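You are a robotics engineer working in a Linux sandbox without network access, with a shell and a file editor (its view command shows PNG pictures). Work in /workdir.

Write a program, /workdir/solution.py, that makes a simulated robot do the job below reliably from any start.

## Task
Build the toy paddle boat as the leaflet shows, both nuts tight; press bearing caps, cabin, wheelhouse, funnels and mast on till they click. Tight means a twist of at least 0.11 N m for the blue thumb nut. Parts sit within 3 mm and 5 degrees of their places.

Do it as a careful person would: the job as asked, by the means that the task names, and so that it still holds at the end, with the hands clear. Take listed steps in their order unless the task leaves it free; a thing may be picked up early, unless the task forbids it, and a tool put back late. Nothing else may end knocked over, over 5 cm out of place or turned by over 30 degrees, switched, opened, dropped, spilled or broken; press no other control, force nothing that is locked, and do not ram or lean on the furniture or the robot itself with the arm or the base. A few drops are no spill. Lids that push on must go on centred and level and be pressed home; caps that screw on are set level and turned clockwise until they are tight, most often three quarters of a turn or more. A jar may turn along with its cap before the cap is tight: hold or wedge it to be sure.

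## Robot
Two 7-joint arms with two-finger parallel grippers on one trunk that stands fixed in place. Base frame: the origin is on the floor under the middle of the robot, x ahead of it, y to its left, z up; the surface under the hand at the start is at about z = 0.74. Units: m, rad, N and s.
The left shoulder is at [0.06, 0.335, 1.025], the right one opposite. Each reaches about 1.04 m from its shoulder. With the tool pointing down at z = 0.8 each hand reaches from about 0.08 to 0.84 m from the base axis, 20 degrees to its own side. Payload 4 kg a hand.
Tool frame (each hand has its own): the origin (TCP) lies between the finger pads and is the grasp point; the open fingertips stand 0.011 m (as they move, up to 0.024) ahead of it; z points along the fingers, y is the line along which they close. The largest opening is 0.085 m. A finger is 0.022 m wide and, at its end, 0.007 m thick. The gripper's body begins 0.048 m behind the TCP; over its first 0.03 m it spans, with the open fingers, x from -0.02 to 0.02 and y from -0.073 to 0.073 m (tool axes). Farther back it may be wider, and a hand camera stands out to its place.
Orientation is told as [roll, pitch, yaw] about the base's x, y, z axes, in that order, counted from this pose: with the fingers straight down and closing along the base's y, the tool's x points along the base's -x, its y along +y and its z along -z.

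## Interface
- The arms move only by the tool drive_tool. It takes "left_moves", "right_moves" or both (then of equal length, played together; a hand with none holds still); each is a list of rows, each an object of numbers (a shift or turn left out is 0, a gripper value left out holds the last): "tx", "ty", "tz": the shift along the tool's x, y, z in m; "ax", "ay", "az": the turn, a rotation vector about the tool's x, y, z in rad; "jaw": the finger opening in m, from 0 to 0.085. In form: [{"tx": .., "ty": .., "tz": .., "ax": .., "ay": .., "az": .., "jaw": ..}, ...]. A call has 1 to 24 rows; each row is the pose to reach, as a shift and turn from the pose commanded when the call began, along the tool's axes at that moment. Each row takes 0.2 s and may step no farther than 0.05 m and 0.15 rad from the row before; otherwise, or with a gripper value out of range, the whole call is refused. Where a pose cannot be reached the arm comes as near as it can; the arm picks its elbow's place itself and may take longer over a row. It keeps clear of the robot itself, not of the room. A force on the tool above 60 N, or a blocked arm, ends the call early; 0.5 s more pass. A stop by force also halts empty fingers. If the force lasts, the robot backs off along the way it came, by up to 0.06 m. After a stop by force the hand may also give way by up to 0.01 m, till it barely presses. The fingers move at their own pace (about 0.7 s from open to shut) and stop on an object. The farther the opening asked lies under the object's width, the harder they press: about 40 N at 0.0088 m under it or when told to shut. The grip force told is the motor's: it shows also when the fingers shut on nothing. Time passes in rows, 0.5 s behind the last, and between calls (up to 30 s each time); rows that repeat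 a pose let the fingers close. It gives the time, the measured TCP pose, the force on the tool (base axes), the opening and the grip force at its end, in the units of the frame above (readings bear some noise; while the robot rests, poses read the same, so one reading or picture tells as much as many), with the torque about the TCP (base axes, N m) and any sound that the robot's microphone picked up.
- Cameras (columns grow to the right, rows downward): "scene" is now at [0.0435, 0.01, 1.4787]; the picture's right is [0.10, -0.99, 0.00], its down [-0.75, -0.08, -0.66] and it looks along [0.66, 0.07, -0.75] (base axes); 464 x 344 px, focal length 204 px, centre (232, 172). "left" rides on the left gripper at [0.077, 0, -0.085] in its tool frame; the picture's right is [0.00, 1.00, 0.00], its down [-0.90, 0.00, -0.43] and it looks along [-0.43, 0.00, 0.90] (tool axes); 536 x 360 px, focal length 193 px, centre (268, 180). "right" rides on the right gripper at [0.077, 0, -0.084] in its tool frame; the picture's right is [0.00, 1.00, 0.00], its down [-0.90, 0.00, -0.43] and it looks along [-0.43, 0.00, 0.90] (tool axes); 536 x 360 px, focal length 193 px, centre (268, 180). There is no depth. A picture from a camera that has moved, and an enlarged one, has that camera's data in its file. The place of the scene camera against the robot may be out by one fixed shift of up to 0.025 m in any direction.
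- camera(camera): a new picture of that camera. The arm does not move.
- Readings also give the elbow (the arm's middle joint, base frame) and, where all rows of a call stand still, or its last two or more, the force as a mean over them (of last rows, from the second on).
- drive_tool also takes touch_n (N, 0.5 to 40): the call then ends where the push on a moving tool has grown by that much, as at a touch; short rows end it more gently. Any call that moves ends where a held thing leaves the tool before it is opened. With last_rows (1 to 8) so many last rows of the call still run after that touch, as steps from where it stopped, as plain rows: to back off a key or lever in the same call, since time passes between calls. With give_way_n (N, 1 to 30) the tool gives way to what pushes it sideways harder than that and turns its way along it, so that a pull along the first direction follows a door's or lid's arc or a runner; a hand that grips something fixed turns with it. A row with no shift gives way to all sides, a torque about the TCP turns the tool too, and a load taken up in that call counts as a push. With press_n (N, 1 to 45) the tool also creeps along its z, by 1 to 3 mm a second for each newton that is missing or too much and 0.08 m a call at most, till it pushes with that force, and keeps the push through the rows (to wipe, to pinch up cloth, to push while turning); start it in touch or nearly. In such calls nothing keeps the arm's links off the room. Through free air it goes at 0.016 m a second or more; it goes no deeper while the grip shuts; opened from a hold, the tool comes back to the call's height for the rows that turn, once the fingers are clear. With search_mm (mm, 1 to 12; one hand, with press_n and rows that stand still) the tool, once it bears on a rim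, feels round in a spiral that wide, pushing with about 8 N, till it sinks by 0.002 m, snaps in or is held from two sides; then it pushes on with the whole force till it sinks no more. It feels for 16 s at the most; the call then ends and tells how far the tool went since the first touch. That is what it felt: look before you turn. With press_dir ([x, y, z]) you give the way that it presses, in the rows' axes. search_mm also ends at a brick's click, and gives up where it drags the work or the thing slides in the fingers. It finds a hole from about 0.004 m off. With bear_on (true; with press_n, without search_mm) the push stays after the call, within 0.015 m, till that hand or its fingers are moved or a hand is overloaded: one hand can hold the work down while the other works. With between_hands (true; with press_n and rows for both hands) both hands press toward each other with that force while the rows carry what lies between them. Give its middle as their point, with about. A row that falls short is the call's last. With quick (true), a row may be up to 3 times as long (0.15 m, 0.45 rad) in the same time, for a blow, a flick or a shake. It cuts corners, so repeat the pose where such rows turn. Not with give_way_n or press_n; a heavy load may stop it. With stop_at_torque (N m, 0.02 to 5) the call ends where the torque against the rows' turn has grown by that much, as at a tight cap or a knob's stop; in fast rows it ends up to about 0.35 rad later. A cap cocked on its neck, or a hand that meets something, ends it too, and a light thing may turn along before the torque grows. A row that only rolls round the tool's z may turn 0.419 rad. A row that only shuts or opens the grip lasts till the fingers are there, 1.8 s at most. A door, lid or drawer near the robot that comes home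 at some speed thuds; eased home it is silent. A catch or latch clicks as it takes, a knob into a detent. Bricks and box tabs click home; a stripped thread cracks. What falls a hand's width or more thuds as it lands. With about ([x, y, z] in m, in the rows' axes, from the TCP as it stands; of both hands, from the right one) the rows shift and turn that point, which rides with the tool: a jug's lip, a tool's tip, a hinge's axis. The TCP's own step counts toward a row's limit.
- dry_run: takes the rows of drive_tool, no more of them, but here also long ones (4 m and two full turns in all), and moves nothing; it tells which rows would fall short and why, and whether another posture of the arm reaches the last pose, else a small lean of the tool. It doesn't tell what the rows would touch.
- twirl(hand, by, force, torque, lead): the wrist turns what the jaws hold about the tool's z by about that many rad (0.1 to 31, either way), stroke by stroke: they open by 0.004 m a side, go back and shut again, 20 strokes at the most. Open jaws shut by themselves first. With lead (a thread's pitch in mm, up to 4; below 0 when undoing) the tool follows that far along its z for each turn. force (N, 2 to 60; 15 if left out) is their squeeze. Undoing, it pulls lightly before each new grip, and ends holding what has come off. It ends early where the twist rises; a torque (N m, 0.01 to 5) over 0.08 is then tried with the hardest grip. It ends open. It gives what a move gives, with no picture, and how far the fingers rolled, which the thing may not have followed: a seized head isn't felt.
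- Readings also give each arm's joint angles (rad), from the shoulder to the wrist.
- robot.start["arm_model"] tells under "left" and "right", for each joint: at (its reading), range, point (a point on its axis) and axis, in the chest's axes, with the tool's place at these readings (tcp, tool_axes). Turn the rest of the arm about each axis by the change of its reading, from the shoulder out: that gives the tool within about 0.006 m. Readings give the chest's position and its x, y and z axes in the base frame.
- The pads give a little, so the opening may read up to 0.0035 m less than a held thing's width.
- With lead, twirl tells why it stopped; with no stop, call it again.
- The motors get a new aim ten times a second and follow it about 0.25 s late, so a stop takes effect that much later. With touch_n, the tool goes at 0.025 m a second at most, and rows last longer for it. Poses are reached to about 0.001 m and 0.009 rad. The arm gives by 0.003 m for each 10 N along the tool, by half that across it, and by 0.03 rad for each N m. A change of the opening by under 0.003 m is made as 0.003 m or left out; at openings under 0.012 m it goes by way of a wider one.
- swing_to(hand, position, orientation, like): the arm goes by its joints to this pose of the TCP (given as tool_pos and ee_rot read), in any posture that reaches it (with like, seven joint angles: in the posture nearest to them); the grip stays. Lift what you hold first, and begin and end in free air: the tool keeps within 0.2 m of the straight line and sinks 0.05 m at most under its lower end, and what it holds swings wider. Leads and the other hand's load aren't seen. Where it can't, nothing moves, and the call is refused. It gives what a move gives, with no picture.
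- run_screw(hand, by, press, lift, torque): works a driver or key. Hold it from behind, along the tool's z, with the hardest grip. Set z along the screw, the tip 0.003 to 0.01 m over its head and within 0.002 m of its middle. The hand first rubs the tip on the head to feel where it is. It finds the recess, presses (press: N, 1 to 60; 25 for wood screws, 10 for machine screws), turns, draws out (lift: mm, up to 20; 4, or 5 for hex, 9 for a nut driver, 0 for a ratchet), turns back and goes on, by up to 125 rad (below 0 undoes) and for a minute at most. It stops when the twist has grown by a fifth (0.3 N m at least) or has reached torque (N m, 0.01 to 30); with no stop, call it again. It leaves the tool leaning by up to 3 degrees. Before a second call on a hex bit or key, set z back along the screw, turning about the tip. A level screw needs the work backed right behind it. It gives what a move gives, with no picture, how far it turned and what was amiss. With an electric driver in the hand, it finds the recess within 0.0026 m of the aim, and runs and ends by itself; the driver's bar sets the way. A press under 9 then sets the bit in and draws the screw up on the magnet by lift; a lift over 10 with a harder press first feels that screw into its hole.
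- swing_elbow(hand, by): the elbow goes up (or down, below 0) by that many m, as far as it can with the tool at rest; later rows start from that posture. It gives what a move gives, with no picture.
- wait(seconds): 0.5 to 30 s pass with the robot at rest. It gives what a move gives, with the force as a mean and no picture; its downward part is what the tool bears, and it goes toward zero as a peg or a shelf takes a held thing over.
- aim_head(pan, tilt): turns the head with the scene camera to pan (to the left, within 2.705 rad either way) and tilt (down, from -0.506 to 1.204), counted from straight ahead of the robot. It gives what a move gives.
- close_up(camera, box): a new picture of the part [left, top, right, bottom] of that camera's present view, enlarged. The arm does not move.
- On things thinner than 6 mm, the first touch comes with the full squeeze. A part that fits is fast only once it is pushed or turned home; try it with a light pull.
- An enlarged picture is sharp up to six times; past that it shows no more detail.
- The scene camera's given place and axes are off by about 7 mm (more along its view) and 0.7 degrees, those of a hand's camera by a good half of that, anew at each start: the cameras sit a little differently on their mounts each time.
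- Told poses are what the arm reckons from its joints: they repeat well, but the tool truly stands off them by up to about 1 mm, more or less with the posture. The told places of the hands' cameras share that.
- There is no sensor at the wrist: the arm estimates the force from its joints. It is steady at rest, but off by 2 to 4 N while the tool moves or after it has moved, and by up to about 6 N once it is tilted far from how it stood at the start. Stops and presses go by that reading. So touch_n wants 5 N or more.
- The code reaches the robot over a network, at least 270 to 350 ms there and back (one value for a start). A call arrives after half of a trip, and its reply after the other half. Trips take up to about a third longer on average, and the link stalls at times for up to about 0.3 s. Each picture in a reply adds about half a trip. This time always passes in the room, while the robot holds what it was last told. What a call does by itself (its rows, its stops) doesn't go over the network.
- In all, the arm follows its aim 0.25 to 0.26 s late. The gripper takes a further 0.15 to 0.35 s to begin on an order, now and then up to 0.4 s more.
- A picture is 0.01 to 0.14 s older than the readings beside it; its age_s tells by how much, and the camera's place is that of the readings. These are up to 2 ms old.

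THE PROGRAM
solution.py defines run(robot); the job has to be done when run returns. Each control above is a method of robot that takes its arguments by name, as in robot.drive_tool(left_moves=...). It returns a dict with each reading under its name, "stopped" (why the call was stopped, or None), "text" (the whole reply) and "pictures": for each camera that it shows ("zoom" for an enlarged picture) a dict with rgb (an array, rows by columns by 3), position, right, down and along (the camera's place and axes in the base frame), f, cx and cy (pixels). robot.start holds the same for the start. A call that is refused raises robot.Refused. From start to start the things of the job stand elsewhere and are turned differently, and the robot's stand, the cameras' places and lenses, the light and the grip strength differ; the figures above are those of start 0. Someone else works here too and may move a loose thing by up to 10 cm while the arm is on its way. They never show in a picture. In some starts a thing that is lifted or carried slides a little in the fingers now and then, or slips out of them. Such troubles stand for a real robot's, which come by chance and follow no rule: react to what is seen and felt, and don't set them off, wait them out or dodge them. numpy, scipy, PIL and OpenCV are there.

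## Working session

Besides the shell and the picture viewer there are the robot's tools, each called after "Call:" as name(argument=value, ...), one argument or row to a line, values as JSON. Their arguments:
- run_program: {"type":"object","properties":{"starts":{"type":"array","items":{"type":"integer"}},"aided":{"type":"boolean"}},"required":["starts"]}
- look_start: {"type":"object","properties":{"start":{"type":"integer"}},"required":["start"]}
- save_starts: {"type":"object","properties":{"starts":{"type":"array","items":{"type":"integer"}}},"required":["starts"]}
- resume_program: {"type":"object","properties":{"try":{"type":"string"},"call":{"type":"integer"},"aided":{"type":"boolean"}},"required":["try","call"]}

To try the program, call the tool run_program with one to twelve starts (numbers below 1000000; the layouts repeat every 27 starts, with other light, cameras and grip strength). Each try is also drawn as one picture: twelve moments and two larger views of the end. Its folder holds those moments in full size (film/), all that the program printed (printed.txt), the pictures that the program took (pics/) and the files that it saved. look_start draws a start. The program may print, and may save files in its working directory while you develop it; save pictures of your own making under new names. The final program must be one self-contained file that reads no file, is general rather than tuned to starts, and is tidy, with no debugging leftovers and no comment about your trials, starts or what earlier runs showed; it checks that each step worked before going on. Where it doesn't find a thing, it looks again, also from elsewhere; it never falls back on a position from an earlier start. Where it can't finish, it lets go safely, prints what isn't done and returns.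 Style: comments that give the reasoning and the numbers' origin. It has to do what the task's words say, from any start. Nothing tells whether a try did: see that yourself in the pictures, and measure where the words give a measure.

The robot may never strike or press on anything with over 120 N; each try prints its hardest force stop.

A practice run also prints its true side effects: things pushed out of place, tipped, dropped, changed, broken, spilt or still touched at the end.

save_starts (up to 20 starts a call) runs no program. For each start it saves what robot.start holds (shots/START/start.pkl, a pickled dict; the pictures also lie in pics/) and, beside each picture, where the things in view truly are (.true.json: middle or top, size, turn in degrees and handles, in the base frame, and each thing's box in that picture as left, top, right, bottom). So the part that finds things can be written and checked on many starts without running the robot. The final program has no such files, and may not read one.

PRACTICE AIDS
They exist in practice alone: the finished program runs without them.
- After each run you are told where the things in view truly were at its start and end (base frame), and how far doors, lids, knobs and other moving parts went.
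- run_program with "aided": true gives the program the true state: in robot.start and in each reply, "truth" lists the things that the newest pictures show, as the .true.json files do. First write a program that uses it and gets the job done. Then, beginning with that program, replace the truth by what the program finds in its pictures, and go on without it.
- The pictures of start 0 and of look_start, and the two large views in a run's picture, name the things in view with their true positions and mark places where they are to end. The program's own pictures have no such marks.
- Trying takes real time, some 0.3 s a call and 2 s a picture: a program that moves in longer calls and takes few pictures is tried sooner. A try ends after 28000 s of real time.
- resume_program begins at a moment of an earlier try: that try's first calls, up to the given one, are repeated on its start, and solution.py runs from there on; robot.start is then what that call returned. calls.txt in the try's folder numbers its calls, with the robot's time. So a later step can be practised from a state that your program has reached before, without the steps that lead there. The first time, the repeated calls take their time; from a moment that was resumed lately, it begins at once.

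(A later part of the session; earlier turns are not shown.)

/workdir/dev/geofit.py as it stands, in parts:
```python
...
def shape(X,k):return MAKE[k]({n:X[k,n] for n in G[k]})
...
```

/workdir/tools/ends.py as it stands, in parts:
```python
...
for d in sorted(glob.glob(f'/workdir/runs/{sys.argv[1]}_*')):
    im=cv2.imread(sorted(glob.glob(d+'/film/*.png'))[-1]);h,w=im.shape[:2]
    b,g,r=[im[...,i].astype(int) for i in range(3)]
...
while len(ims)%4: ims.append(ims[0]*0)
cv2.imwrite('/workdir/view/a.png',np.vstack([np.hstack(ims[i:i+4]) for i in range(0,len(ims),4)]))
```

Call:
run_program(
  starts=[1001,1003,1008,1012,1015,20,21,22,23,24,25,26],
  aided=false,
)

```text
start 1001: the program ran to its end; ended at 1272 s after 491 calls; force stops 0; side effects: none; picture: runs/042_start1001/film.png
truly, at the start (base frame, m): red boat hull middle [0.67, 0.065, 0.767], turned -103.0 degrees; steel ballast weight middle [0.592, 0.254, 0.75], turned -86.0 degrees; steel ballast weight middle [0.643, 0.347, 0.75], turned -86.0 degrees; orange float block middle [0.583, 0.412, 0.754], turned -80.0 degrees; yellow paddle wheel middle [0.676, 0.274, 0.766], turned -83.0 degrees; cream deck middle [0.799, -0.216, 0.747], turned -104.0 degrees; green sailor middle [0.567, -0.202, 0.758], turned -99.0 degrees; purple sailor middle [0.55, -0.276, 0.758], turned -98.0 degrees; orange life ring middle [0.582, -0.151, 0.745], turned -82.0 degrees; black bearing cap middle [0.663, 0.424, 0.746], turned -83.0 degrees; black bearing cap middle [0.713, 0.357, 0.746], turned -77.0 degrees; blue thumb nut middle [0.687, -0.139, 0.749], turned -72.0 degrees; blue thumb nut middle [0.698, -0.181, 0.749], turned -107.0 degrees; white cabin middle [0.796, 0.266, 0.761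], turned -103.0 degrees; blue wheelhouse middle [0.836, 0.415, 0.757], turned -144.0 degrees; red funnel middle [0.647, -0.278, 0.759], turned -62.0 degrees
truly, at the end (base frame, m): red boat hull middle [0.672, 0.066, 0.767], turned -104.0 degrees; steel ballast weight middle [0.644, 0.04, 0.754], turned -101.0 degrees; steel ballast weight middle [0.686, 0.029, 0.754], turned -85.0 degrees; orange float block middle [0.676, 0.083, 0.758], turned -104.0 degrees; yellow paddle wheel middle [0.7, 0.176, 0.771], turned -104.0 degrees; cream deck middle [0.666, 0.039, 0.785], turned -104.0 degrees; green sailor middle [0.632, 0.031, 0.8], turned -39.0 degrees; purple sailor middle [0.692, 0.016, 0.8], turned -22.0 degrees; orange life ring middle [0.647, -0.031, 0.787], turned -51.0 degrees; black bearing cap middle [0.734, 0.168, 0.784], turned -104.0 degrees; black bearing cap middle [0.666, 0.185, 0.784], turned -104.0 degrees; blue thumb nut middle [0.657, 0.004, 0.791], turned -104.0 degrees; blue thumb nut middle [0.688, 0.126, 0.791], turned -40.0 degrees; white cabin middle [0.674, 0.071, 0.804], turned -104.0 degrees; blue wheelhouse middle [0.67, 0.054, 0.834], turned -104.0 degrees; red funnel middle [0.666, 0.095, 0.835], turned -61.0 degrees
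The boat is built.

start 1003: the program ran to its end; ended at 1292 s after 514 calls; force stops 0; side effects: none; picture: runs/042_start1003/film.png
truly, at the start (base frame, m): red boat hull middle [0.746, 0.077, 0.767], turned -112.0 degrees; steel ballast weight middle [0.581, 0.218, 0.75], turned -96.0 degrees; steel ballast weight middle [0.566, 0.279, 0.75], turned -107.0 degrees; orange float block middle [0.699, 0.464, 0.754], turned -72.0 degrees; yellow paddle wheel middle [0.661, 0.291, 0.766], turned -57.0 degrees; cream deck middle [0.803, -0.276, 0.747], turned -87.0 degrees; green sailor middle [0.608, -0.18, 0.758], turned -121.0 degrees; purple sailor middle [0.568, -0.209, 0.758], turned -106.0 degrees; orange life ring middle [0.642, -0.11, 0.745], turned -96.0 degrees; black bearing cap middle [0.665, 0.391, 0.746], turned -96.0 degrees; black bearing cap middle [0.762, 0.432, 0.746], turned -88.0 degrees; blue thumb nut middle [0.709, -0.146, 0.749], turned -128.0 degrees; blue thumb nut middle [0.694, -0.217, 0.749], turned -65.0 degrees; white cabin middle [0.845, 0.285, 0.761], turned -98.0 degrees; blue wheelhouse middle [0.764, 0.327, 0.757], turned -81.0 degrees; red funnel middle [0.656, -0.283, 0.759], turned -89.0 degrees
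truly, at the end (base frame, m): red boat hull middle [0.648, 0.085, 0.767], turned -123.0 degrees; steel ballast weight middle [0.649, 0.046, 0.754], turned -99.0 degrees; steel ballast weight middle [0.613, 0.07, 0.754], turned -155.0 degrees; orange float block middle [0.658, 0.1, 0.758], turned 57.0 degrees; yellow paddle wheel middle [0.709, 0.181, 0.771], turned 57.0 degrees; cream deck middle [0.635, 0.062, 0.785], turned -123.0 degrees; green sailor middle [0.6, 0.066, 0.8], turned -79.0 degrees; purple sailor middle [0.652, 0.032, 0.8], turned -64.0 degrees; orange life ring middle [0.595, 0.002, 0.787], turned -69.0 degrees; black bearing cap middle [0.681, 0.2, 0.784], turned -123.0 degrees; black bearing cap middle [0.74, 0.162, 0.784], turned -123.0 degrees; blue thumb nut middle [0.614, 0.031, 0.791], turned -93.0 degrees; blue thumb nut middle [0.682, 0.137, 0.791], turned -9.0 degrees; white cabin middle [0.653, 0.09, 0.804], turned -123.0 degrees; blue wheelhouse middle [0.643, 0.075, 0.834], turned -123.0 degrees; red funnel middle [0.653, 0.115, 0.835], turned -92.0 degrees
The boat is built.

start 1008: the program ran to its end; ended at 1369 s after 545 calls; force stops 0; side effects: none; picture: runs/042_start1008/film.png
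truly, at the start (base frame, m): red boat hull middle [0.694, 0.063, 0.767], turned -78.0 degrees; steel ballast weight middle [0.695, 0.338, 0.75], turned -89.0 degrees; steel ballast weight middle [0.564, 0.258, 0.75], turned -117.0 degrees; orange float block middle [0.621, 0.466, 0.754], turned -52.0 degrees; yellow paddle wheel middle [0.77, 0.283, 0.766], turned -107.0 degrees; cream deck middle [0.802, -0.213, 0.747], turned -81.0 degrees; green sailor middle [0.568, -0.203, 0.758], turned -65.0 degrees; purple sailor middle [0.708, -0.28, 0.758], turned -108.0 degrees; orange life ring middle [0.624, -0.159, 0.745], turned -105.0 degrees; black bearing cap middle [0.649, 0.335, 0.746], turned -77.0 degrees; black bearing cap middle [0.853, 0.345, 0.746], turned -112.0 degrees; blue thumb nut middle [0.695, -0.125, 0.749], turned -77.0 degrees; blue thumb nut middle [0.689, -0.171, 0.749], turned -72.0 degrees; white cabin middle [0.834, 0.185, 0.761], turned -75.0 degrees; blue wheelhouse middle [0.791, 0.384, 0.757], turned -84.0 degrees; red funnel middle [0.656, -0.237, 0.759], turned -86.0 degrees
truly, at the end (base frame, m): red boat hull middle [0.625, 0.062, 0.767], turned -79.0 degrees; steel ballast weight middle [0.653, 0.035, 0.754], turned -63.0 degrees; steel ballast weight middle [0.61, 0.026, 0.754], turned -106.0 degrees; orange float block middle [0.622, 0.08, 0.758], turned -79.0 degrees; yellow paddle wheel middle [0.604, 0.174, 0.771], turned 101.0 degrees; cream deck middle [0.63, 0.034, 0.785], turned -79.0 degrees; green sailor middle [0.602, 0.013, 0.8], turned 6.0 degrees; purple sailor middle [0.663, 0.025, 0.8], turned -67.0 degrees; orange life ring middle [0.644, -0.037, 0.787], turned -49.0 degrees; black bearing cap middle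 [0.638, 0.18, 0.784], turned -79.0 degrees; black bearing cap middle [0.569, 0.167, 0.784], turned -79.0 degrees; blue thumb nut middle [0.637, -0.001, 0.791], turned -47.0 degrees; blue thumb nut middle [0.613, 0.123, 0.791], turned -13.0 degrees; white cabin middle [0.623, 0.067, 0.804], turned -79.0 degrees; blue wheelhouse middle [0.627, 0.05, 0.834], turned -79.0 degrees; red funnel middle [0.633, 0.091, 0.835], turned -29.0 degrees
Trouble with the deck: the fingers did not close on the deck.
The boat is built.

start 1012: the program ran to its end; ended at 1304 s after 528 calls; force stops 0; side effects: none; picture: runs/042_start1012/film.png
truly, at the start (base frame, m): red boat hull middle [0.719, 0.082, 0.767], turned -97.0 degrees; steel ballast weight middle [0.568, 0.181, 0.75], turned -106.0 degrees; steel ballast weight middle [0.614, 0.284, 0.75], turned -122.0 degrees; orange float block middle [0.655, 0.46, 0.754], turned -100.0 degrees; yellow paddle wheel middle [0.727, 0.282, 0.766], turned -94.0 degrees; cream deck middle [0.811, -0.238, 0.747], turned -84.0 degrees; green sailor middle [0.589, -0.215, 0.758], turned -92.0 degrees; purple sailor middle [0.584, -0.26, 0.758], turned -109.0 degrees; orange life ring middle [0.564, -0.137, 0.745], turned -83.0 degrees; black bearing cap middle [0.672, 0.387, 0.746], turned -89.0 degrees; black bearing cap middle [0.606, 0.343, 0.746], turned -57.0 degrees; blue thumb nut middle [0.71, -0.124, 0.749], turned -99.0 degrees; blue thumb nut middle [0.651, -0.211, 0.749], turned -85.0 degrees; white cabin middle [0.826, 0.329, 0.761], turned -91.0 degrees; blue wheelhouse middle [0.795, 0.442, 0.757], turned -120.0 degrees; red funnel middle [0.721, -0.257, 0.759], turned -57.0 degrees
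truly, at the end (base frame, m): red boat hull middle [0.657, 0.063, 0.767], turned -108.0 degrees; yellow paddle wheel middle [0.692, 0.172, 0.771], turned 72.0 degrees; cream deck middle [0.649, 0.037, 0.785], turned -108.0 degrees; green sailor middle [0.615, 0.032, 0.8], turned -34.0 degrees; purple sailor middle [0.675, 0.013, 0.8], turned -67.0 degrees; orange life ring middle [0.628, -0.031, 0.787], turned -56.0 degrees; black bearing cap middle [0.725, 0.161, 0.784], turned -108.0 degrees; black bearing cap middle [0.658, 0.182, 0.784], turned -108.0 degrees; blue thumb nut middle [0.637, 0.002, 0.791], turned -76.0 degrees; blue thumb nut middle [0.676, 0.122, 0.791], turned -47.0 degrees; white cabin middle [0.66, 0.069, 0.804], turned -108.0 degrees; blue wheelhouse middle [0.654, 0.052, 0.834], turned -107.0 degrees; red funnel middle [0.679, 0.085, 0.835], turned 0.0 degrees; red funnel middle [0.653, 0.093, 0.835], turned -113.0 degrees; yellow mast middle [0.655, 0.056, 0.867], turned -64.0 degrees
Trouble with the nut: the fingers met something on their way down to the nut.
The boat is built.

start 1015: the program ran to its end; ended at 1220 s after 495 calls; force stops 0; side effects: none; picture: runs/042_start1015/film.png
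truly, at the start (base frame, m): red boat hull middle [0.681, 0.073, 0.767], turned -105.0 degrees; steel ballast weight middle [0.615, 0.257, 0.75], turned -64.0 degrees; steel ballast weight middle [0.613, 0.34, 0.75], turned -86.0 degrees; orange float block middle [0.594, 0.411, 0.754], turned -80.0 degrees; yellow paddle wheel middle [0.719, 0.311, 0.766], turned -90.0 degrees; cream deck middle [0.885, -0.269, 0.747], turned -56.0 degrees; green sailor middle [0.708, -0.204, 0.758], turned -87.0 degrees; purple sailor middle [0.739, -0.134, 0.758], turned -125.0 degrees; orange life ring middle [0.583, -0.158, 0.745], turned -126.0 degrees; black bearing cap middle [0.772, 0.409, 0.746], turned -67.0 degrees; black bearing cap middle [0.652, 0.377, 0.746], turned -98.0 degrees; blue thumb nut middle [0.672, -0.154, 0.749], turned -116.0 degrees; blue thumb nut middle [0.814, -0.07, 0.749], turned -79.0 degrees; white cabin middle [0.813, 0.294, 0.761], turned -73.0 degrees; blue wheelhouse middle [0.699, 0.436, 0.757], turned -94.0 degrees; red funnel middle [0.709, -0.264, 0.759], turned -71.0 degrees
truly, at the end (base frame, m): red boat hull middle [0.665, 0.053, 0.767], turned -106.0 degrees; steel ballast weight middle [0.635, 0.028, 0.754], turned -80.0 degrees; steel ballast weight middle [0.678, 0.016, 0.754], turned -89.0 degrees; orange float block middle [0.67, 0.07, 0.758], turned -106.0 degrees; yellow paddle wheel middle [0.696, 0.162, 0.771], turned -106.0 degrees; cream deck middle [0.658, 0.026, 0.785], turned -106.0 degrees; green sailor middle [0.624, 0.02, 0.8], turned -42.0 degrees; purple sailor middle [0.684, 0.003, 0.8], turned -81.0 degrees; orange life ring middle [0.638, -0.043, 0.787], turned -97.0 degrees; black bearing cap middle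 [0.663, 0.172, 0.784], turned -106.0 degrees; black bearing cap middle [0.73, 0.153, 0.784], turned -106.0 degrees; blue thumb nut middle [0.647, -0.009, 0.791], turned -102.0 degrees; blue thumb nut middle [0.682, 0.112, 0.791], turned -16.0 degrees; white cabin middle [0.667, 0.058, 0.804], turned -106.0 degrees; blue wheelhouse middle [0.662, 0.041, 0.834], turned -106.0 degrees; red funnel middle [0.66, 0.083, 0.835], turned -56.0 degrees
The boat is built.

start 20: the program ran to its end; ended at 1364 s after 543 calls; force stops 0; side effects: none; picture: runs/042_start20/film.png
truly, at the start (base frame, m): red boat hull middle [0.683, 0.084, 0.767], turned -59.0 degrees; steel ballast weight middle [0.61, 0.286, 0.75], turned -83.0 degrees; steel ballast weight middle [0.591, 0.334, 0.75], turned -107.0 degrees; orange float block middle [0.613, 0.425, 0.754], turned -48.0 degrees; yellow paddle wheel middle [0.698, 0.298, 0.766], turned -120.0 degrees; cream deck middle [0.814, -0.225, 0.747], turned -87.0 degrees; green sailor middle [0.655, -0.239, 0.758], turned -114.0 degrees; purple sailor middle [0.589, -0.212, 0.758], turned -75.0 degrees; orange life ring middle [0.581, -0.099, 0.745], turned -99.0 degrees; black bearing cap middle [0.779, 0.367, 0.746], turned -83.0 degrees; black bearing cap middle [0.671, 0.43, 0.746], turned -47.0 degrees; blue thumb nut middle [0.653, -0.158, 0.749], turned -109.0 degrees; blue thumb nut middle [0.696, -0.174, 0.749], turned -61.0 degrees; white cabin middle [0.846, 0.272, 0.761], turned -84.0 degrees; blue wheelhouse middle [0.754, 0.463, 0.757], turned -69.0 degrees; red funnel middle [0.724, -0.274, 0.759], turned -111.0 degrees
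truly, at the end (base frame, m): red boat hull middle [0.636, 0.033, 0.767], turned -61.0 degrees; steel ballast weight middle [0.671, 0.015, 0.754], turned -23.0 degrees; steel ballast weight middle [0.633, -0.006, 0.754], turned 51.0 degrees; orange float block middle [0.627, 0.048, 0.758], turned -60.0 degrees; yellow paddle wheel middle [0.581, 0.133, 0.771], turned 119.0 degrees; cream deck middle [0.65, 0.009, 0.785], turned -61.0 degrees; green sailor middle [0.631, -0.02, 0.8], turned 171.0 degrees; purple sailor middle [0.685, 0.011, 0.8], turned -76.0 degrees; orange life ring middle [0.686, -0.053, 0.787], turned -115.0 degrees; black bearing cap middle [0.549, 0.115, 0.784], turned -60.0 degrees; black bearing cap middle [0.61, 0.149, 0.784], turned -61.0 degrees; blue thumb nut middle [0.667, -0.023, 0.791], turned -149.0 degrees; blue thumb nut middle [0.605, 0.087, 0.791], turned 31.0 degrees; white cabin middle [0.633, 0.039, 0.803], turned -61.0 degrees; blue wheelhouse middle [0.642, 0.023, 0.834], turned -61.0 degrees; red funnel middle [0.635, 0.064, 0.835], turned 7.0 degrees
Trouble with the weight: the left hand was stopped: stopped in row 3 (left hand): the held thing left the tool; the commanded pose is now the measured one.
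The boat is built.

start 21: the program ran to its end; ended at 1318 s after 500 calls; force stops 0; side effects: none; picture: runs/042_start21/film.png
truly, at the start (base frame, m): red boat hull middle [0.702, 0.026, 0.767], turned -86.0 degrees; steel ballast weight middle [0.614, 0.145, 0.75], turned -82.0 degrees; steel ballast weight middle [0.566, 0.291, 0.75], turned -67.0 degrees; orange float block middle [0.601, 0.373, 0.754], turned -71.0 degrees; yellow paddle wheel middle [0.69, 0.296, 0.766], turned -115.0 degrees; cream deck middle [0.858, -0.28, 0.747], turned -118.0 degrees; green sailor middle [0.678, -0.187, 0.758], turned -114.0 degrees; purple sailor middle [0.645, -0.275, 0.758], turned -77.0 degrees; orange life ring middle [0.578, -0.099, 0.745], turned -74.0 degrees; black bearing cap middle [0.668, 0.418, 0.746], turned -119.0 degrees; black bearing cap middle [0.771, 0.428, 0.746], turned -109.0 degrees; blue thumb nut middle [0.596, -0.021, 0.749], turned -100.0 degrees; blue thumb nut middle [0.696, -0.145, 0.749], turned -65.0 degrees; white cabin middle [0.846, 0.236, 0.761], turned -82.0 degrees; blue wheelhouse middle [0.849, 0.324, 0.757], turned -134.0 degrees; red funnel middle [0.739, -0.203, 0.759], turned -114.0 degrees
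truly, at the end (base frame, m): red boat hull middle [0.69, 0.028, 0.767], turned -96.0 degrees; steel ballast weight middle [0.709, -0.005, 0.754], turned -58.0 degrees; steel ballast weight middle [0.665, -0.001, 0.754], turned -27.0 degrees; orange float block middle [0.692, 0.046, 0.758], turned -96.0 degrees; yellow paddle wheel middle [0.701, 0.141, 0.771], turned 85.0 degrees; cream deck middle [0.687, 0.0, 0.785], turned -96.0 degrees; green sailor middle [0.655, -0.012, 0.8], turned -44.0 degrees; purple sailor middle [0.716, -0.018, 0.8], turned -7.0 degrees; orange life ring middle [0.68, -0.072, 0.787], turned -50.0 degrees; black bearing cap middle [0.736, 0.138, 0.784], turned -96.0 degrees; black bearing cap middle [0.667, 0.145, 0.784], turned -96.0 degrees; blue thumb nut middle [0.684, -0.035, 0.791], turned -88.0 degrees; blue thumb nut middle [0.696, 0.09, 0.791], turned -95.0 degrees; white cabin middle [0.69, 0.034, 0.804], turned -96.0 degrees; blue wheelhouse middle [0.688, 0.016, 0.834], turned -96.0 degrees; red funnel middle [0.678, 0.056, 0.835], turned -148.0 degrees
The boat is built.

start 22: the program ran to its end; ended at 1483 s after 569 calls; force stops 0; side effects: none; picture: runs/042_start22/film.png
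truly, at the start (base frame, m): red boat hull middle [0.671, 0.06, 0.767], turned -67.0 degrees; steel ballast weight middle [0.619, 0.284, 0.75], turned -110.0 degrees; steel ballast weight middle [0.571, 0.257, 0.75], turned -67.0 degrees; orange float block middle [0.697, 0.448, 0.754], turned -69.0 degrees; yellow paddle wheel middle [0.73, 0.27, 0.766], turned -108.0 degrees; cream deck middle [0.859, -0.238, 0.747], turned -107.0 degrees; green sailor middle [0.596, -0.187, 0.758], turned -87.0 degrees; purple sailor middle [0.693, -0.195, 0.758], turned -88.0 degrees; orange life ring middle [0.602, -0.137, 0.745], turned -81.0 degrees; black bearing cap middle [0.666, 0.382, 0.746], turned -95.0 degrees; black bearing cap middle [0.82, 0.321, 0.746], turned -97.0 degrees; blue thumb nut middle [0.718, -0.151, 0.749], turned -68.0 degrees; blue thumb nut middle [0.663, -0.118, 0.749], turned -110.0 degrees; white cabin middle [0.855, 0.238, 0.761], turned -45.0 degrees; blue wheelhouse middle [0.857, 0.387, 0.757], turned -95.0 degrees; red funnel middle [0.754, -0.204, 0.759], turned -85.0 degrees
truly, at the end (base frame, m): red boat hull middle [0.621, 0.057, 0.767], turned -70.0 degrees; steel ballast weight middle [0.653, 0.034, 0.754], turned 107.0 degrees; steel ballast weight middle [0.612, 0.019, 0.754], turned 90.0 degrees; orange float block middle [0.615, 0.074, 0.758], turned -70.0 degrees; yellow paddle wheel middle [0.582, 0.164, 0.771], turned 110.0 degrees; cream deck middle [0.631, 0.03, 0.785], turned -70.0 degrees; green sailor middle [0.607, 0.005, 0.8], turned -9.0 degrees; purple sailor middle [0.665, 0.026, 0.8], turned -98.0 degrees; orange life ring middle [0.656, -0.038, 0.787], turned -16.0 degrees; black bearing cap middle [0.615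, 0.176, 0.784], turned -70.0 degrees; black bearing cap middle [0.55, 0.152, 0.784], turned -70.0 degrees; blue thumb nut middle [0.643, -0.003, 0.791], turned -31.0 degrees; blue thumb nut middle [0.6, 0.115, 0.791], turned -127.0 degrees; white cabin middle [0.619, 0.062, 0.804], turned -70.0 degrees; blue wheelhouse middle [0.625, 0.045, 0.834], turned -69.0 degrees; red funnel middle [0.625, 0.086, 0.835], turned -20.0 degrees
Trouble with the weight: the left hand was stopped: stopped in row 3 (left hand): the held thing left the tool; the commanded pose is now the measured one.
Trouble with the float: the left hand was stopped: stopped in row 1 (left hand): the held thing left the tool; the commanded pose is now the measured one.
The boat is built.

start 23: the program ran to its end; ended at 1561 s after 605 calls; force stops 0; side effects: none; picture: runs/042_start23/film.png
truly, at the start (base frame, m): red boat hull middle [0.691, 0.042, 0.767], turned -100.0 degrees; steel ballast weight middle [0.59, 0.281, 0.75], turned -109.0 degrees; steel ballast weight middle [0.566, 0.221, 0.75], turned -90.0 degrees; orange float block middle [0.635, 0.363, 0.754], turned -92.0 degrees; yellow paddle wheel middle [0.714, 0.25, 0.766], turned -101.0 degrees; cream deck middle [0.82, -0.242, 0.747], turned -80.0 degrees; green sailor middle [0.577, -0.199, 0.758], turned -91.0 degrees; purple sailor middle [0.603, -0.254, 0.758], turned -80.0 degrees; orange life ring middle [0.564, -0.114, 0.745], turned -69.0 degrees; black bearing cap middle [0.585, 0.338, 0.746], turned -82.0 degrees; black bearing cap middle [0.785, 0.313, 0.746], turned -78.0 degrees; blue thumb nut middle [0.725, -0.128, 0.749], turned -68.0 degrees; blue thumb nut middle [0.68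, -0.198, 0.749], turned -111.0 degrees; white cabin middle [0.885, 0.289, 0.761], turned -63.0 degrees; blue wheelhouse middle [0.862, 0.407, 0.757], turned -93.0 degrees; red funnel middle [0.681, -0.256, 0.759], turned -104.0 degrees
truly, at the end (base frame, m): red boat hull middle [0.651, 0.062, 0.767], turned -101.0 degrees; yellow paddle wheel middle [0.672, 0.174, 0.771], turned 80.0 degrees; cream deck middle [0.646, 0.035, 0.785], turned -100.0 degrees; green sailor middle [0.613, 0.025, 0.8], turned -26.0 degrees; purple sailor middle [0.674, 0.014, 0.8], turned -29.0 degrees; orange life ring middle [0.633, -0.036, 0.787], turned -49.0 degrees; black bearing cap middle [0.706, 0.167, 0.784], turned -101.0 degrees; black bearing cap middle [0.637, 0.18, 0.784], turned -101.0 degrees; blue thumb nut middle [0.639, -0.001, 0.791], turned -41.0 degrees; blue thumb nut middle [0.662, 0.123, 0.791], turned -62.0 degrees; white cabin middle [0.652, 0.068, 0.804], turned -100.0 degrees; blue wheelhouse middle [0.649, 0.05, 0.834], turned -100.0 degrees; red funnel middle [0.642, 0.091, 0.835], turned -100.0 degrees; red funnel middle [0.669, 0.086, 0.835], turned -40.0 degrees; yellow mast middle [0.649, 0.054, 0.867], turned -25.0 degrees
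Trouble with the cabin: the left hand was stopped: stopped in row 5 (left hand): the held thing left the tool; the commanded pose is now the measured one.
The boat is built.

start 24: the program ran to its end; ended at 1544 s after 612 calls; force stops 0; side effects: none; picture: runs/042_start24/film.png
truly, at the start (base frame, m): red boat hull middle [0.731, 0.048, 0.767], turned -105.0 degrees; steel ballast weight middle [0.593, 0.281, 0.75], turned -93.0 degrees; steel ballast weight middle [0.623, 0.329, 0.75], turned -80.0 degrees; orange float block middle [0.609, 0.443, 0.754], turned -106.0 degrees; yellow paddle wheel middle [0.763, 0.289, 0.766], turned -107.0 degrees; cream deck middle [0.788, -0.28, 0.747], turned -87.0 degrees; green sailor middle [0.718, -0.139, 0.758], turned -105.0 degrees; purple sailor middle [0.63, -0.266, 0.758], turned -102.0 degrees; orange life ring middle [0.612, -0.118, 0.745], turned -96.0 degrees; black bearing cap middle [0.688, 0.417, 0.746], turned -61.0 degrees; black bearing cap middle [0.75, 0.426, 0.746], turned -87.0 degrees; blue thumb nut middle [0.654, -0.172, 0.749], turned -75.0 degrees; blue thumb nut middle [0.67, -0.129, 0.749], turned -113.0 degrees; white cabin middle [0.868, 0.274, 0.761], turned -102.0 degrees; blue wheelhouse middle [0.839, 0.378, 0.757], turned -92.0 degrees; red funnel middle [0.694, -0.251, 0.759], turned -99.0 degrees
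truly, at the end (base frame, m): red boat hull middle [0.656, 0.07, 0.767], turned -107.0 degrees; yellow paddle wheel middle [0.689, 0.179, 0.771], turned -106.0 degrees; cream deck middle [0.649, 0.043, 0.785], turned -107.0 degrees; green sailor middle [0.615, 0.037, 0.8], turned -46.0 degrees; purple sailor middle [0.674, 0.02, 0.8], turned -44.0 degrees; orange life ring middle [0.627, -0.026, 0.787], turned -83.0 degrees; black bearing cap middle [0.722, 0.169, 0.784], turned -107.0 degrees; black bearing cap middle [0.655, 0.189, 0.784], turned -107.0 degrees; blue thumb nut middle [0.638, 0.008, 0.791], turned -46.0 degrees; blue thumb nut middle [0.674, 0.129, 0.791], turned -74.0 degrees; white cabin middle [0.658, 0.075, 0.804], turned -107.0 degrees; blue wheelhouse middle [0.653, 0.058, 0.834], turned -107.0 degrees; red funnel middle [0.678, 0.092, 0.835], turned -57.0 degrees; red funnel middle [0.651, 0.1, 0.835], turned -51.0 degrees; yellow mast middle [0.654, 0.062, 0.867], turned 92.0 degrees
Trouble with the cap: the fingers did not close on the cap.
Trouble with the mast: the right hand was stopped: stopped in row 7 (right hand): the held thing left the tool; the commanded pose is now the measured one.
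The boat is built.

start 25: the program ran to its end; ended at 1541 s after 590 calls; force stops 0; side effects: none; picture: runs/042_start25/film.png
truly, at the start (base frame, m): red boat hull middle [0.737, 0.077, 0.767], turned -119.0 degrees; steel ballast weight middle [0.575, 0.202, 0.75], turned -79.0 degrees; steel ballast weight middle [0.609, 0.296, 0.75], turned -105.0 degrees; orange float block middle [0.627, 0.406, 0.754], turned -58.0 degrees; yellow paddle wheel middle [0.711, 0.301, 0.766], turned -81.0 degrees; cream deck middle [0.851, -0.195, 0.747], turned -68.0 degrees; green sailor middle [0.674, -0.204, 0.758], turned -108.0 degrees; purple sailor middle [0.56, -0.14, 0.758], turned -59.0 degrees; orange life ring middle [0.611, -0.109, 0.745], turned -87.0 degrees; black bearing cap middle [0.566, 0.322, 0.746], turned -67.0 degrees; blue thumb nut middle [0.577, -0.026, 0.749], turned -102.0 degrees; blue thumb nut middle [0.668, -0.1, 0.749], turned -127.0 degrees; white cabin middle [0.816, 0.309, 0.761], turned -74.0 degrees; blue wheelhouse middle [0.897, 0.338, 0.757], turned -133.0 degrees; red funnel middle [0.569, -0.206, 0.759], turned -99.0 degrees; red funnel middle [0.728, -0.331, 0.759], turned -128.0 degrees
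truly, at the end (base frame, m): red boat hull middle [0.642, 0.127, 0.767], turned -121.0 degrees; yellow paddle wheel middle [0.701, 0.225, 0.771], turned 59.0 degrees; cream deck middle [0.628, 0.104, 0.785], turned -121.0 degrees; green sailor middle [0.594, 0.107, 0.8], turned -64.0 degrees; purple sailor middle [0.647, 0.074, 0.8], turned -136.0 degrees; orange life ring middle [0.591, 0.042, 0.787], turned -58.0 degrees; black bearing cap middle [0.671, 0.243, 0.784], turned -121.0 degrees; black bearing cap middle [0.731, 0.207, 0.784], turned -121.0 degrees; blue thumb nut middle [0.608, 0.073, 0.791], turned -22.0 degrees; blue thumb nut middle [0.674, 0.18, 0.791], turned -59.0 degrees; white cabin middle [0.645, 0.133, 0.804], turned -121.0 degrees; blue wheelhouse middle [0.636, 0.117, 0.834], turned -121.0 degrees; red funnel middle [0.668, 0.143, 0.835], turned -25.0 degrees; red funnel middle [0.644, 0.158, 0.835], turned -129.0 degrees; yellow mast middle [0.638, 0.121, 0.867], turned -46.0 degrees
Trouble with the nut: the fingers met something on their way down to the nut.
Trouble with the nut: the fingers met something on their way down to the nut.
The boat is built.

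start 26: the program ran to its end; ended at 1235 s after 499 calls; force stops 0; side effects: none; picture: runs/042_start26/film.png
truly, at the start (base frame, m): red boat hull middle [0.698, 0.073, 0.767], turned -75.0 degrees; steel ballast weight middle [0.563, 0.213, 0.75], turned -73.0 degrees; steel ballast weight middle [0.623, 0.277, 0.75], turned -77.0 degrees; orange float block middle [0.593, 0.361, 0.754], turned -83.0 degrees; yellow paddle wheel middle [0.696, 0.297, 0.766], turned -87.0 degrees; cream deck middle [0.843, -0.278, 0.747], turned -95.0 degrees; green sailor middle [0.744, -0.25, 0.758], turned -87.0 degrees; purple sailor middle [0.636, -0.233, 0.758], turned -108.0 degrees; orange life ring middle [0.59, -0.103, 0.745], turned -93.0 degrees; black bearing cap middle [0.676, 0.431, 0.746], turned -73.0 degrees; black bearing cap middle [0.636, 0.417, 0.746], turned -52.0 degrees; blue thumb nut middle [0.779, -0.114, 0.749], turned -80.0 degrees; blue thumb nut middle [0.706, -0.206, 0.749], turned -107.0 degrees; white cabin middle [0.796, 0.319, 0.761], turned -105.0 degrees; blue wheelhouse middle [0.801, 0.442, 0.757], turned -114.0 degrees; red funnel middle [0.754, -0.157, 0.759], turned -69.0 degrees
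truly, at the end (base frame, m): red boat hull middle [0.643, 0.082, 0.767], turned -104.0 degrees; steel ballast weight middle [0.657, 0.046, 0.754], turned -56.0 degrees; steel ballast weight middle [0.615, 0.056, 0.754], turned -106.0 degrees; orange float block middle [0.648, 0.099, 0.758], turned -103.0 degrees; yellow paddle wheel middle [0.671, 0.192, 0.771], turned -104.0 degrees; cream deck middle [0.637, 0.055, 0.785], turned -104.0 degrees; green sailor middle [0.604, 0.047, 0.8], turned -11.0 degrees; purple sailor middle [0.664, 0.032, 0.8], turned -62.0 degrees; orange life ring middle [0.62, -0.016, 0.787], turned -76.0 degrees; black bearing cap middle [0.704, 0.184, 0.784], turned -104.0 degrees; black bearing cap middle [0.636, 0.201, 0.784], turned -104.0 degrees; blue thumb nut middle [0.658, 0.142, 0.791], turned -44.0 degrees; blue thumb nut middle [0.628, 0.019, 0.791], turned -105.0 degrees; white cabin middle [0.645, 0.087, 0.804], turned -104.0 degrees; blue wheelhouse middle [0.641, 0.07, 0.834], turned -104.0 degrees; red funnel middle [0.664, 0.104, 0.835], turned -24.0 degrees
The boat is built.
```

```bash
cd /workdir && python3 - <<'E'
import glob,cv2,numpy as np
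ims=[]
for d in sorted(glob.glob('/workdir/runs/042_*'),key=lambda d:int(d.split('start')[-1])):
    im=cv2.imread(sorted(glob.glob(d+'/film/*.png'))[-1]);h,w=im.shape[:2]
    b,g,r=[im[...,i].astype(int) for i in range(3)]
    m=((r>100)&(r>2*g)&(r>2*b)).astype('f4');m[:int(h*.55)]=0;m[:,:int(w*.3)]=0;m[:,int(w*.7):]=0
    y,x=np.unravel_index(cv2.GaussianBlur(m,(0,0),w/40).argmax(),m.shape);s=w//11
    c=cv2.resize(im[max(0,y-s):y+s//2,max(0,x-s):x+s],(480,360),interpolation=cv2.INTER_CUBIC);cv2.putText(c,d.split('start')[-1],(4,20),0,.7,(0,255,255),2);ims.append(c)
cv2.imwrite('/workdir/view/a.png',np.vstack([np.hstack(ims[i:i+4]) for i in range(0,len(ims),4)]))
E
for s in 25 1012; do echo == $s; awk '{printf "%s:%s ",$1,substr($4,1,2)} END{print ""}' runs/042_start$s/calls.txt | fold -w 220 | sed -n 6,16p; done
```

```text
== 25
dr 174:cl 175:dr 176:dr 177:dr 178:dr 179:dr 180:dr 181:dr 182:cl 183:dr 184:dr 185:dr 186:dr 187:dr 188:dr 189:dr 190:dr 191:dr 192:dr 193:dr 194:dr 195:cl 196:cl 197:dr 198:dr 199:dr 200:cl 201:dr 202:dr 203:cl 204:dr 
205:dr 206:cl 207:dr 208:dr 209:dr 210:dr 211:dr 212:cl 213:dr 214:dr 215:dr 216:cl 217:cl 218:dr 219:dr 220:dr 221:cl 222:dr 223:dr 224:cl 225:dr 226:dr 227:cl 228:dr 229:dr 230:dr 231:dr 232:dr 233:cl 234:dr 235:dr 236
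:cl 237:dr 238:dr 239:dr 240:dr 241:dr 242:cl 243:dr 244:tw 245:dr 246:dr 247:cl 248:dr 249:tw 250:dr 251:dr 252:cl 253:dr 254:tw 255:dr 256:dr 257:cl 258:dr 259:tw 260:dr 261:dr 262:dr 263:dr 264:dr 265:dr 266:dr 267:dr
 268:cl 269:cl 270:dr 271:dr 272:dr 273:cl 274:dr 275:dr 276:cl 277:dr 278:dr 279:cl 280:dr 281:dr 282:dr 283:dr 284:dr 285:cl 286:dr 287:cl 288:dr 289:dr 290:dr 291:dr 292:dr 293:cl 294:dr 295:tw 296:dr 297:dr 298:cl 29
9:dr 300:dr 301:dr 302:dr 303:dr 304:dr 305:dr 306:dr 307:dr 308:dr 309:ca 310:cl 311:cl 312:dr 313:ca 314:cl 315:cl 316:dr 317:dr 318:ca 319:cl 320:cl 321:cl 322:cl 323:dr 324:dr 325:cl 326:dr 327:dr 328:dr 329:dr 330:d
r 331:cl 332:dr 333:tw 334:dr 335:dr 336:cl 337:dr 338:dr 339:dr 340:dr 341:dr 342:dr 343:dr 344:dr 345:dr 346:dr 347:ca 348:cl 349:cl 350:dr 351:ca 352:cl 353:cl 354:dr 355:dr 356:ca 357:cl 358:cl 359:cl 360:cl 361:dr 3
62:dr 363:cl 364:dr 365:dr 366:dr 367:dr 368:dr 369:cl 370:dr 371:tw 372:dr 373:dr 374:dr 375:cl 376:dr 377:tw 378:dr 379:dr 380:dr 381:dr 382:dr 383:dr 384:dr 385:dr 386:cl 387:cl 388:dr 389:dr 390:dr 391:cl 392:dr 393:
dr 394:cl 395:dr 396:dr 397:cl 398:dr 399:dr 400:dr 401:dr 402:dr 403:cl 404:dr 405:dr 406:cl 407:cl 408:dr 409:dr 410:dr 411:cl 412:dr 413:dr 414:cl 415:dr 416:dr 417:cl 418:dr 419:dr 420:dr 421:dr 422:dr 423:cl 424:dr 
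425:dr 426:cl 427:cl 428:dr 429:dr 430:dr 431:cl 432:dr 433:dr 434:dr 435:cl 436:dr 437:dr 438:cl 439:dr 440:dr 441:dr 442:dr 443:dr 444:cl 445:dr 446:dr 447:dr 448:cl 449:cl 450:dr 451:dr 452:dr 453:cl 454:dr 455:dr 456
:cl 457:dr 458:dr 459:cl 460:dr 461:dr 462:dr 463:dr 464:dr 465:dr 466:dr 467:dr 468:dr 469:dr 470:dr 471:dr 472:cl 473:dr 474:dr 475:dr 476:dr 477:dr 478:dr 479:dr 480:dr 481:dr 482:dr 483:dr 484:dr 485:dr 486:dr 487:cl
 488:dr 489:cl 490:dr 491:cl 492:dr 493:cl 494:dr 495:dr 496:dr 497:cl 498:cl 499:dr 500:dr 501:dr 502:cl 503:dr 504:dr 505:cl 506:dr 507:dr 508:cl 509:dr 510:dr 511:dr 512:dr 513:dr 514:dr 515:dr 516:dr 517:dr 518:dr 51
== 1012
dr 174:dr 175:dr 176:cl 177:dr 178:dr 179:dr 180:dr 181:dr 182:dr 183:dr 184:dr 185:dr 186:dr 187:dr 188:dr 189:dr 190:cl 191:cl 192:dr 193:dr 194:dr 195:cl 196:dr 197:dr 198:cl 199:dr 200:dr 201:cl 202:dr 203:dr 204:dr 
205:dr 206:dr 207:dr 208:cl 209:dr 210:cl 211:cl 212:dr 213:dr 214:dr 215:cl 216:dr 217:dr 218:cl 219:dr 220:dr 221:cl 222:dr 223:dr 224:dr 225:dr 226:dr 227:cl 228:dr 229:cl 230:dr 231:dr 232:dr 233:dr 234:dr 235:cl 236
:dr 237:tw 238:dr 239:dr 240:cl 241:dr 242:tw 243:dr 244:dr 245:cl 246:dr 247:tw 248:dr 249:dr 250:cl 251:dr 252:tw 253:dr 254:dr 255:dr 256:dr 257:dr 258:dr 259:dr 260:cl 261:cl 262:dr 263:dr 264:dr 265:cl 266:dr 267:dr
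 268:cl 269:dr 270:dr 271:cl 272:dr 273:dr 274:dr 275:dr 276:dr 277:dr 278:dr 279:cl 280:dr 281:dr 282:dr 283:cl 284:dr 285:dr 286:dr 287:dr 288:dr 289:cl 290:dr 291:tw 292:dr 293:dr 294:cl 295:dr 296:tw 297:dr 298:dr 29
9:cl 300:dr 301:dr 302:dr 303:dr 304:dr 305:dr 306:dr 307:dr 308:dr 309:dr 310:ca 311:cl 312:cl 313:dr 314:ca 315:cl 316:cl 317:dr 318:dr 319:ca 320:cl 321:cl 322:cl 323:cl 324:dr 325:dr 326:cl 327:dr 328:dr 329:dr 330:d
r 331:dr 332:cl 333:dr 334:tw 335:dr 336:dr 337:dr 338:cl 339:dr 340:tw 341:dr 342:dr 343:dr 344:dr 345:dr 346:dr 347:dr 348:cl 349:cl 350:dr 351:dr 352:dr 353:cl 354:dr 355:dr 356:cl 357:dr 358:dr 359:cl 360:dr 361:dr 3
62:dr 363:dr 364:dr 365:cl 366:dr 367:dr 368:cl 369:cl 370:dr 371:dr 372:dr 373:cl 374:dr 375:dr 376:cl 377:dr 378:dr 379:cl 380:dr 381:dr 382:dr 383:dr 384:dr 385:cl 386:dr 387:dr 388:dr 389:cl 390:cl 391:dr 392:dr 393:
dr 394:cl 395:dr 396:dr 397:dr 398:cl 399:dr 400:dr 401:cl 402:dr 403:dr 404:dr 405:dr 406:dr 407:cl 408:dr 409:dr 410:dr 411:cl 412:cl 413:dr 414:dr 415:dr 416:cl 417:dr 418:dr 419:cl 420:dr 421:dr 422:cl 423:dr 424:dr 
425:dr 426:dr 427:dr 428:dr 429:dr 430:dr 431:dr 432:dr 433:dr 434:cl 435:cl 436:dr 437:dr 438:dr 439:cl 440:dr 441:dr 442:cl 443:dr 444:dr 445:cl 446:dr 447:dr 448:dr 449:dr 450:dr 451:dr 452:dr 453:dr 454:dr 455:dr 456
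:cl 457:cl 458:dr 459:dr 460:dr 461:cl 462:dr 463:dr 464:cl 465:dr 466:dr 467:cl 468:dr 469:dr 470:dr 471:dr 472:dr 473:dr 474:dr 475:dr 476:dr 477:dr 478:cl 479:cl 480:dr 481:dr 482:dr 483:cl 484:dr 485:dr 486:cl 487:dr
 488:dr 489:cl 490:dr 491:dr 492:dr 493:dr 494:dr 495:dr 496:dr 497:dr 498:dr 499:dr 500:dr 501:dr 502:dr 503:dr 504:cl 505:cl 506:dr 507:dr 508:dr 509:cl 510:dr 511:dr 512:cl 513:dr 514:dr 515:cl 516:dr 517:dr 518:dr 51
```

View /workdir/view/a.png

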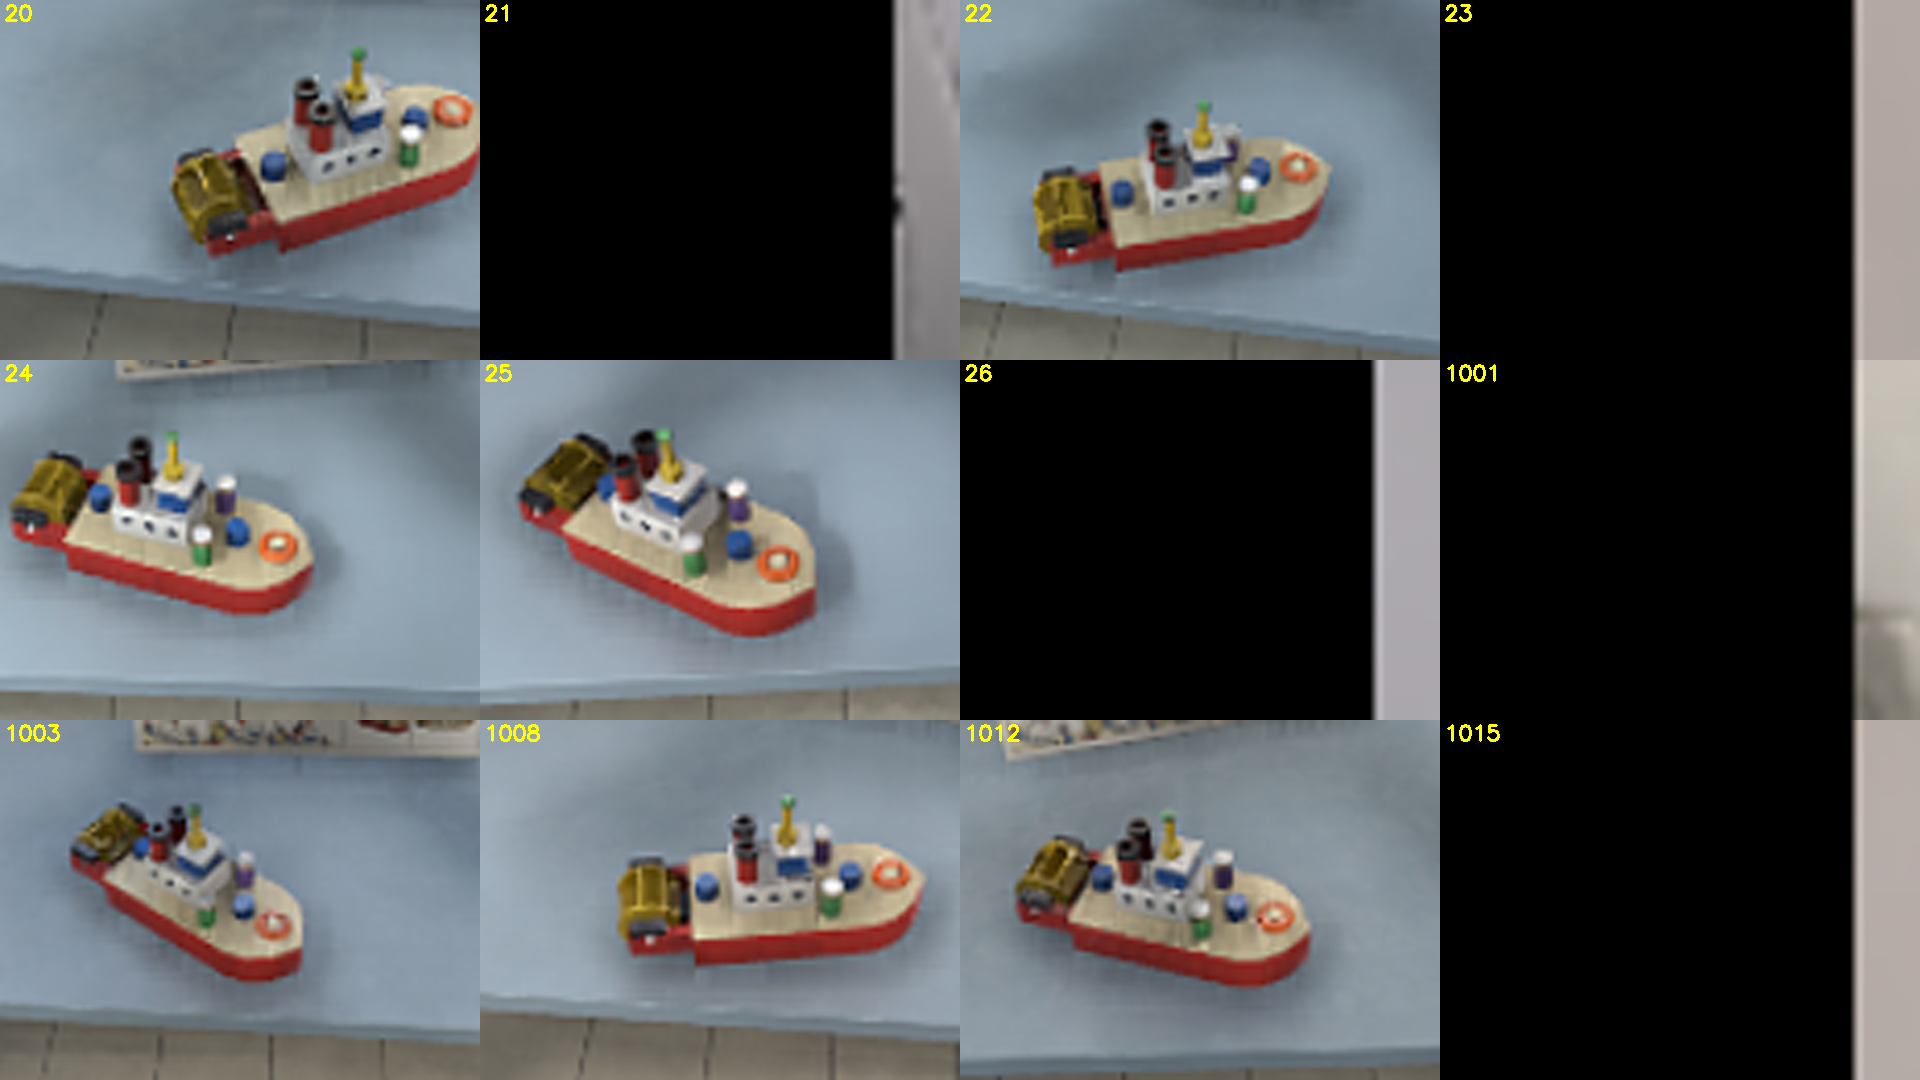

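```bash
cd /workdir && cmp solution.py /tmp/final_v9.py && echo same; ls runs | grep 042; cat tools/ends.py; ls runs/042_start21 runs/042_start21/film
```

```text
same
042_start1001
042_start1003
042_start1008
042_start1012
042_start1015
042_start20
042_start21
042_start22
042_start23
042_start24
042_start25
042_start26
# montage of the last film frame of each start of a run
import sys,glob,cv2,numpy as np
ims=[]
for d in sorted(glob.glob(f'/workdir/runs/{sys.argv[1]}_*')):
    im=cv2.imread(sorted(glob.glob(d+'/film/*.png'))[-1]);h,w=im.shape[:2]
    b,g,r=[im[...,i].astype(int) for i in range(3)]
    m=((r>110)&(r>2*g)&(r>2*b)).astype('f4');m[:int(h*.47)]=0
    y,x=np.unravel_index(cv2.GaussianBlur(m,(0,0),w/40).argmax(),m.shape);s=w//9
    c=cv2.resize(im[max(0,y-s):y+s//2,max(0,x-s):x+s],(480,360),interpolation=cv2.INTER_CUBIC);cv2.putText(c,d.split('start')[-1],(4,20),0,.7,(0,255,255),2);ims.append(c)
while len(ims)%4: ims.append(ims[0]*0)
cv2.imwrite('/workdir/view/a.png',np.vstack([np.hstack(ims[i:i+4]) for i in range(0,len(ims),4)]))
runs/042_start21:
calls.txt
film
film.png
pics
printed.txt
solution.py

runs/042_start21/film:
00_0s.png
01_43s.png
02_79s.png
03_127s.png
04_176s.png
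05_245s.png
06_305s.png
07_423s.png
08_728s.png
09_1031s.png
10_1144s.png
11_1318s.png
```

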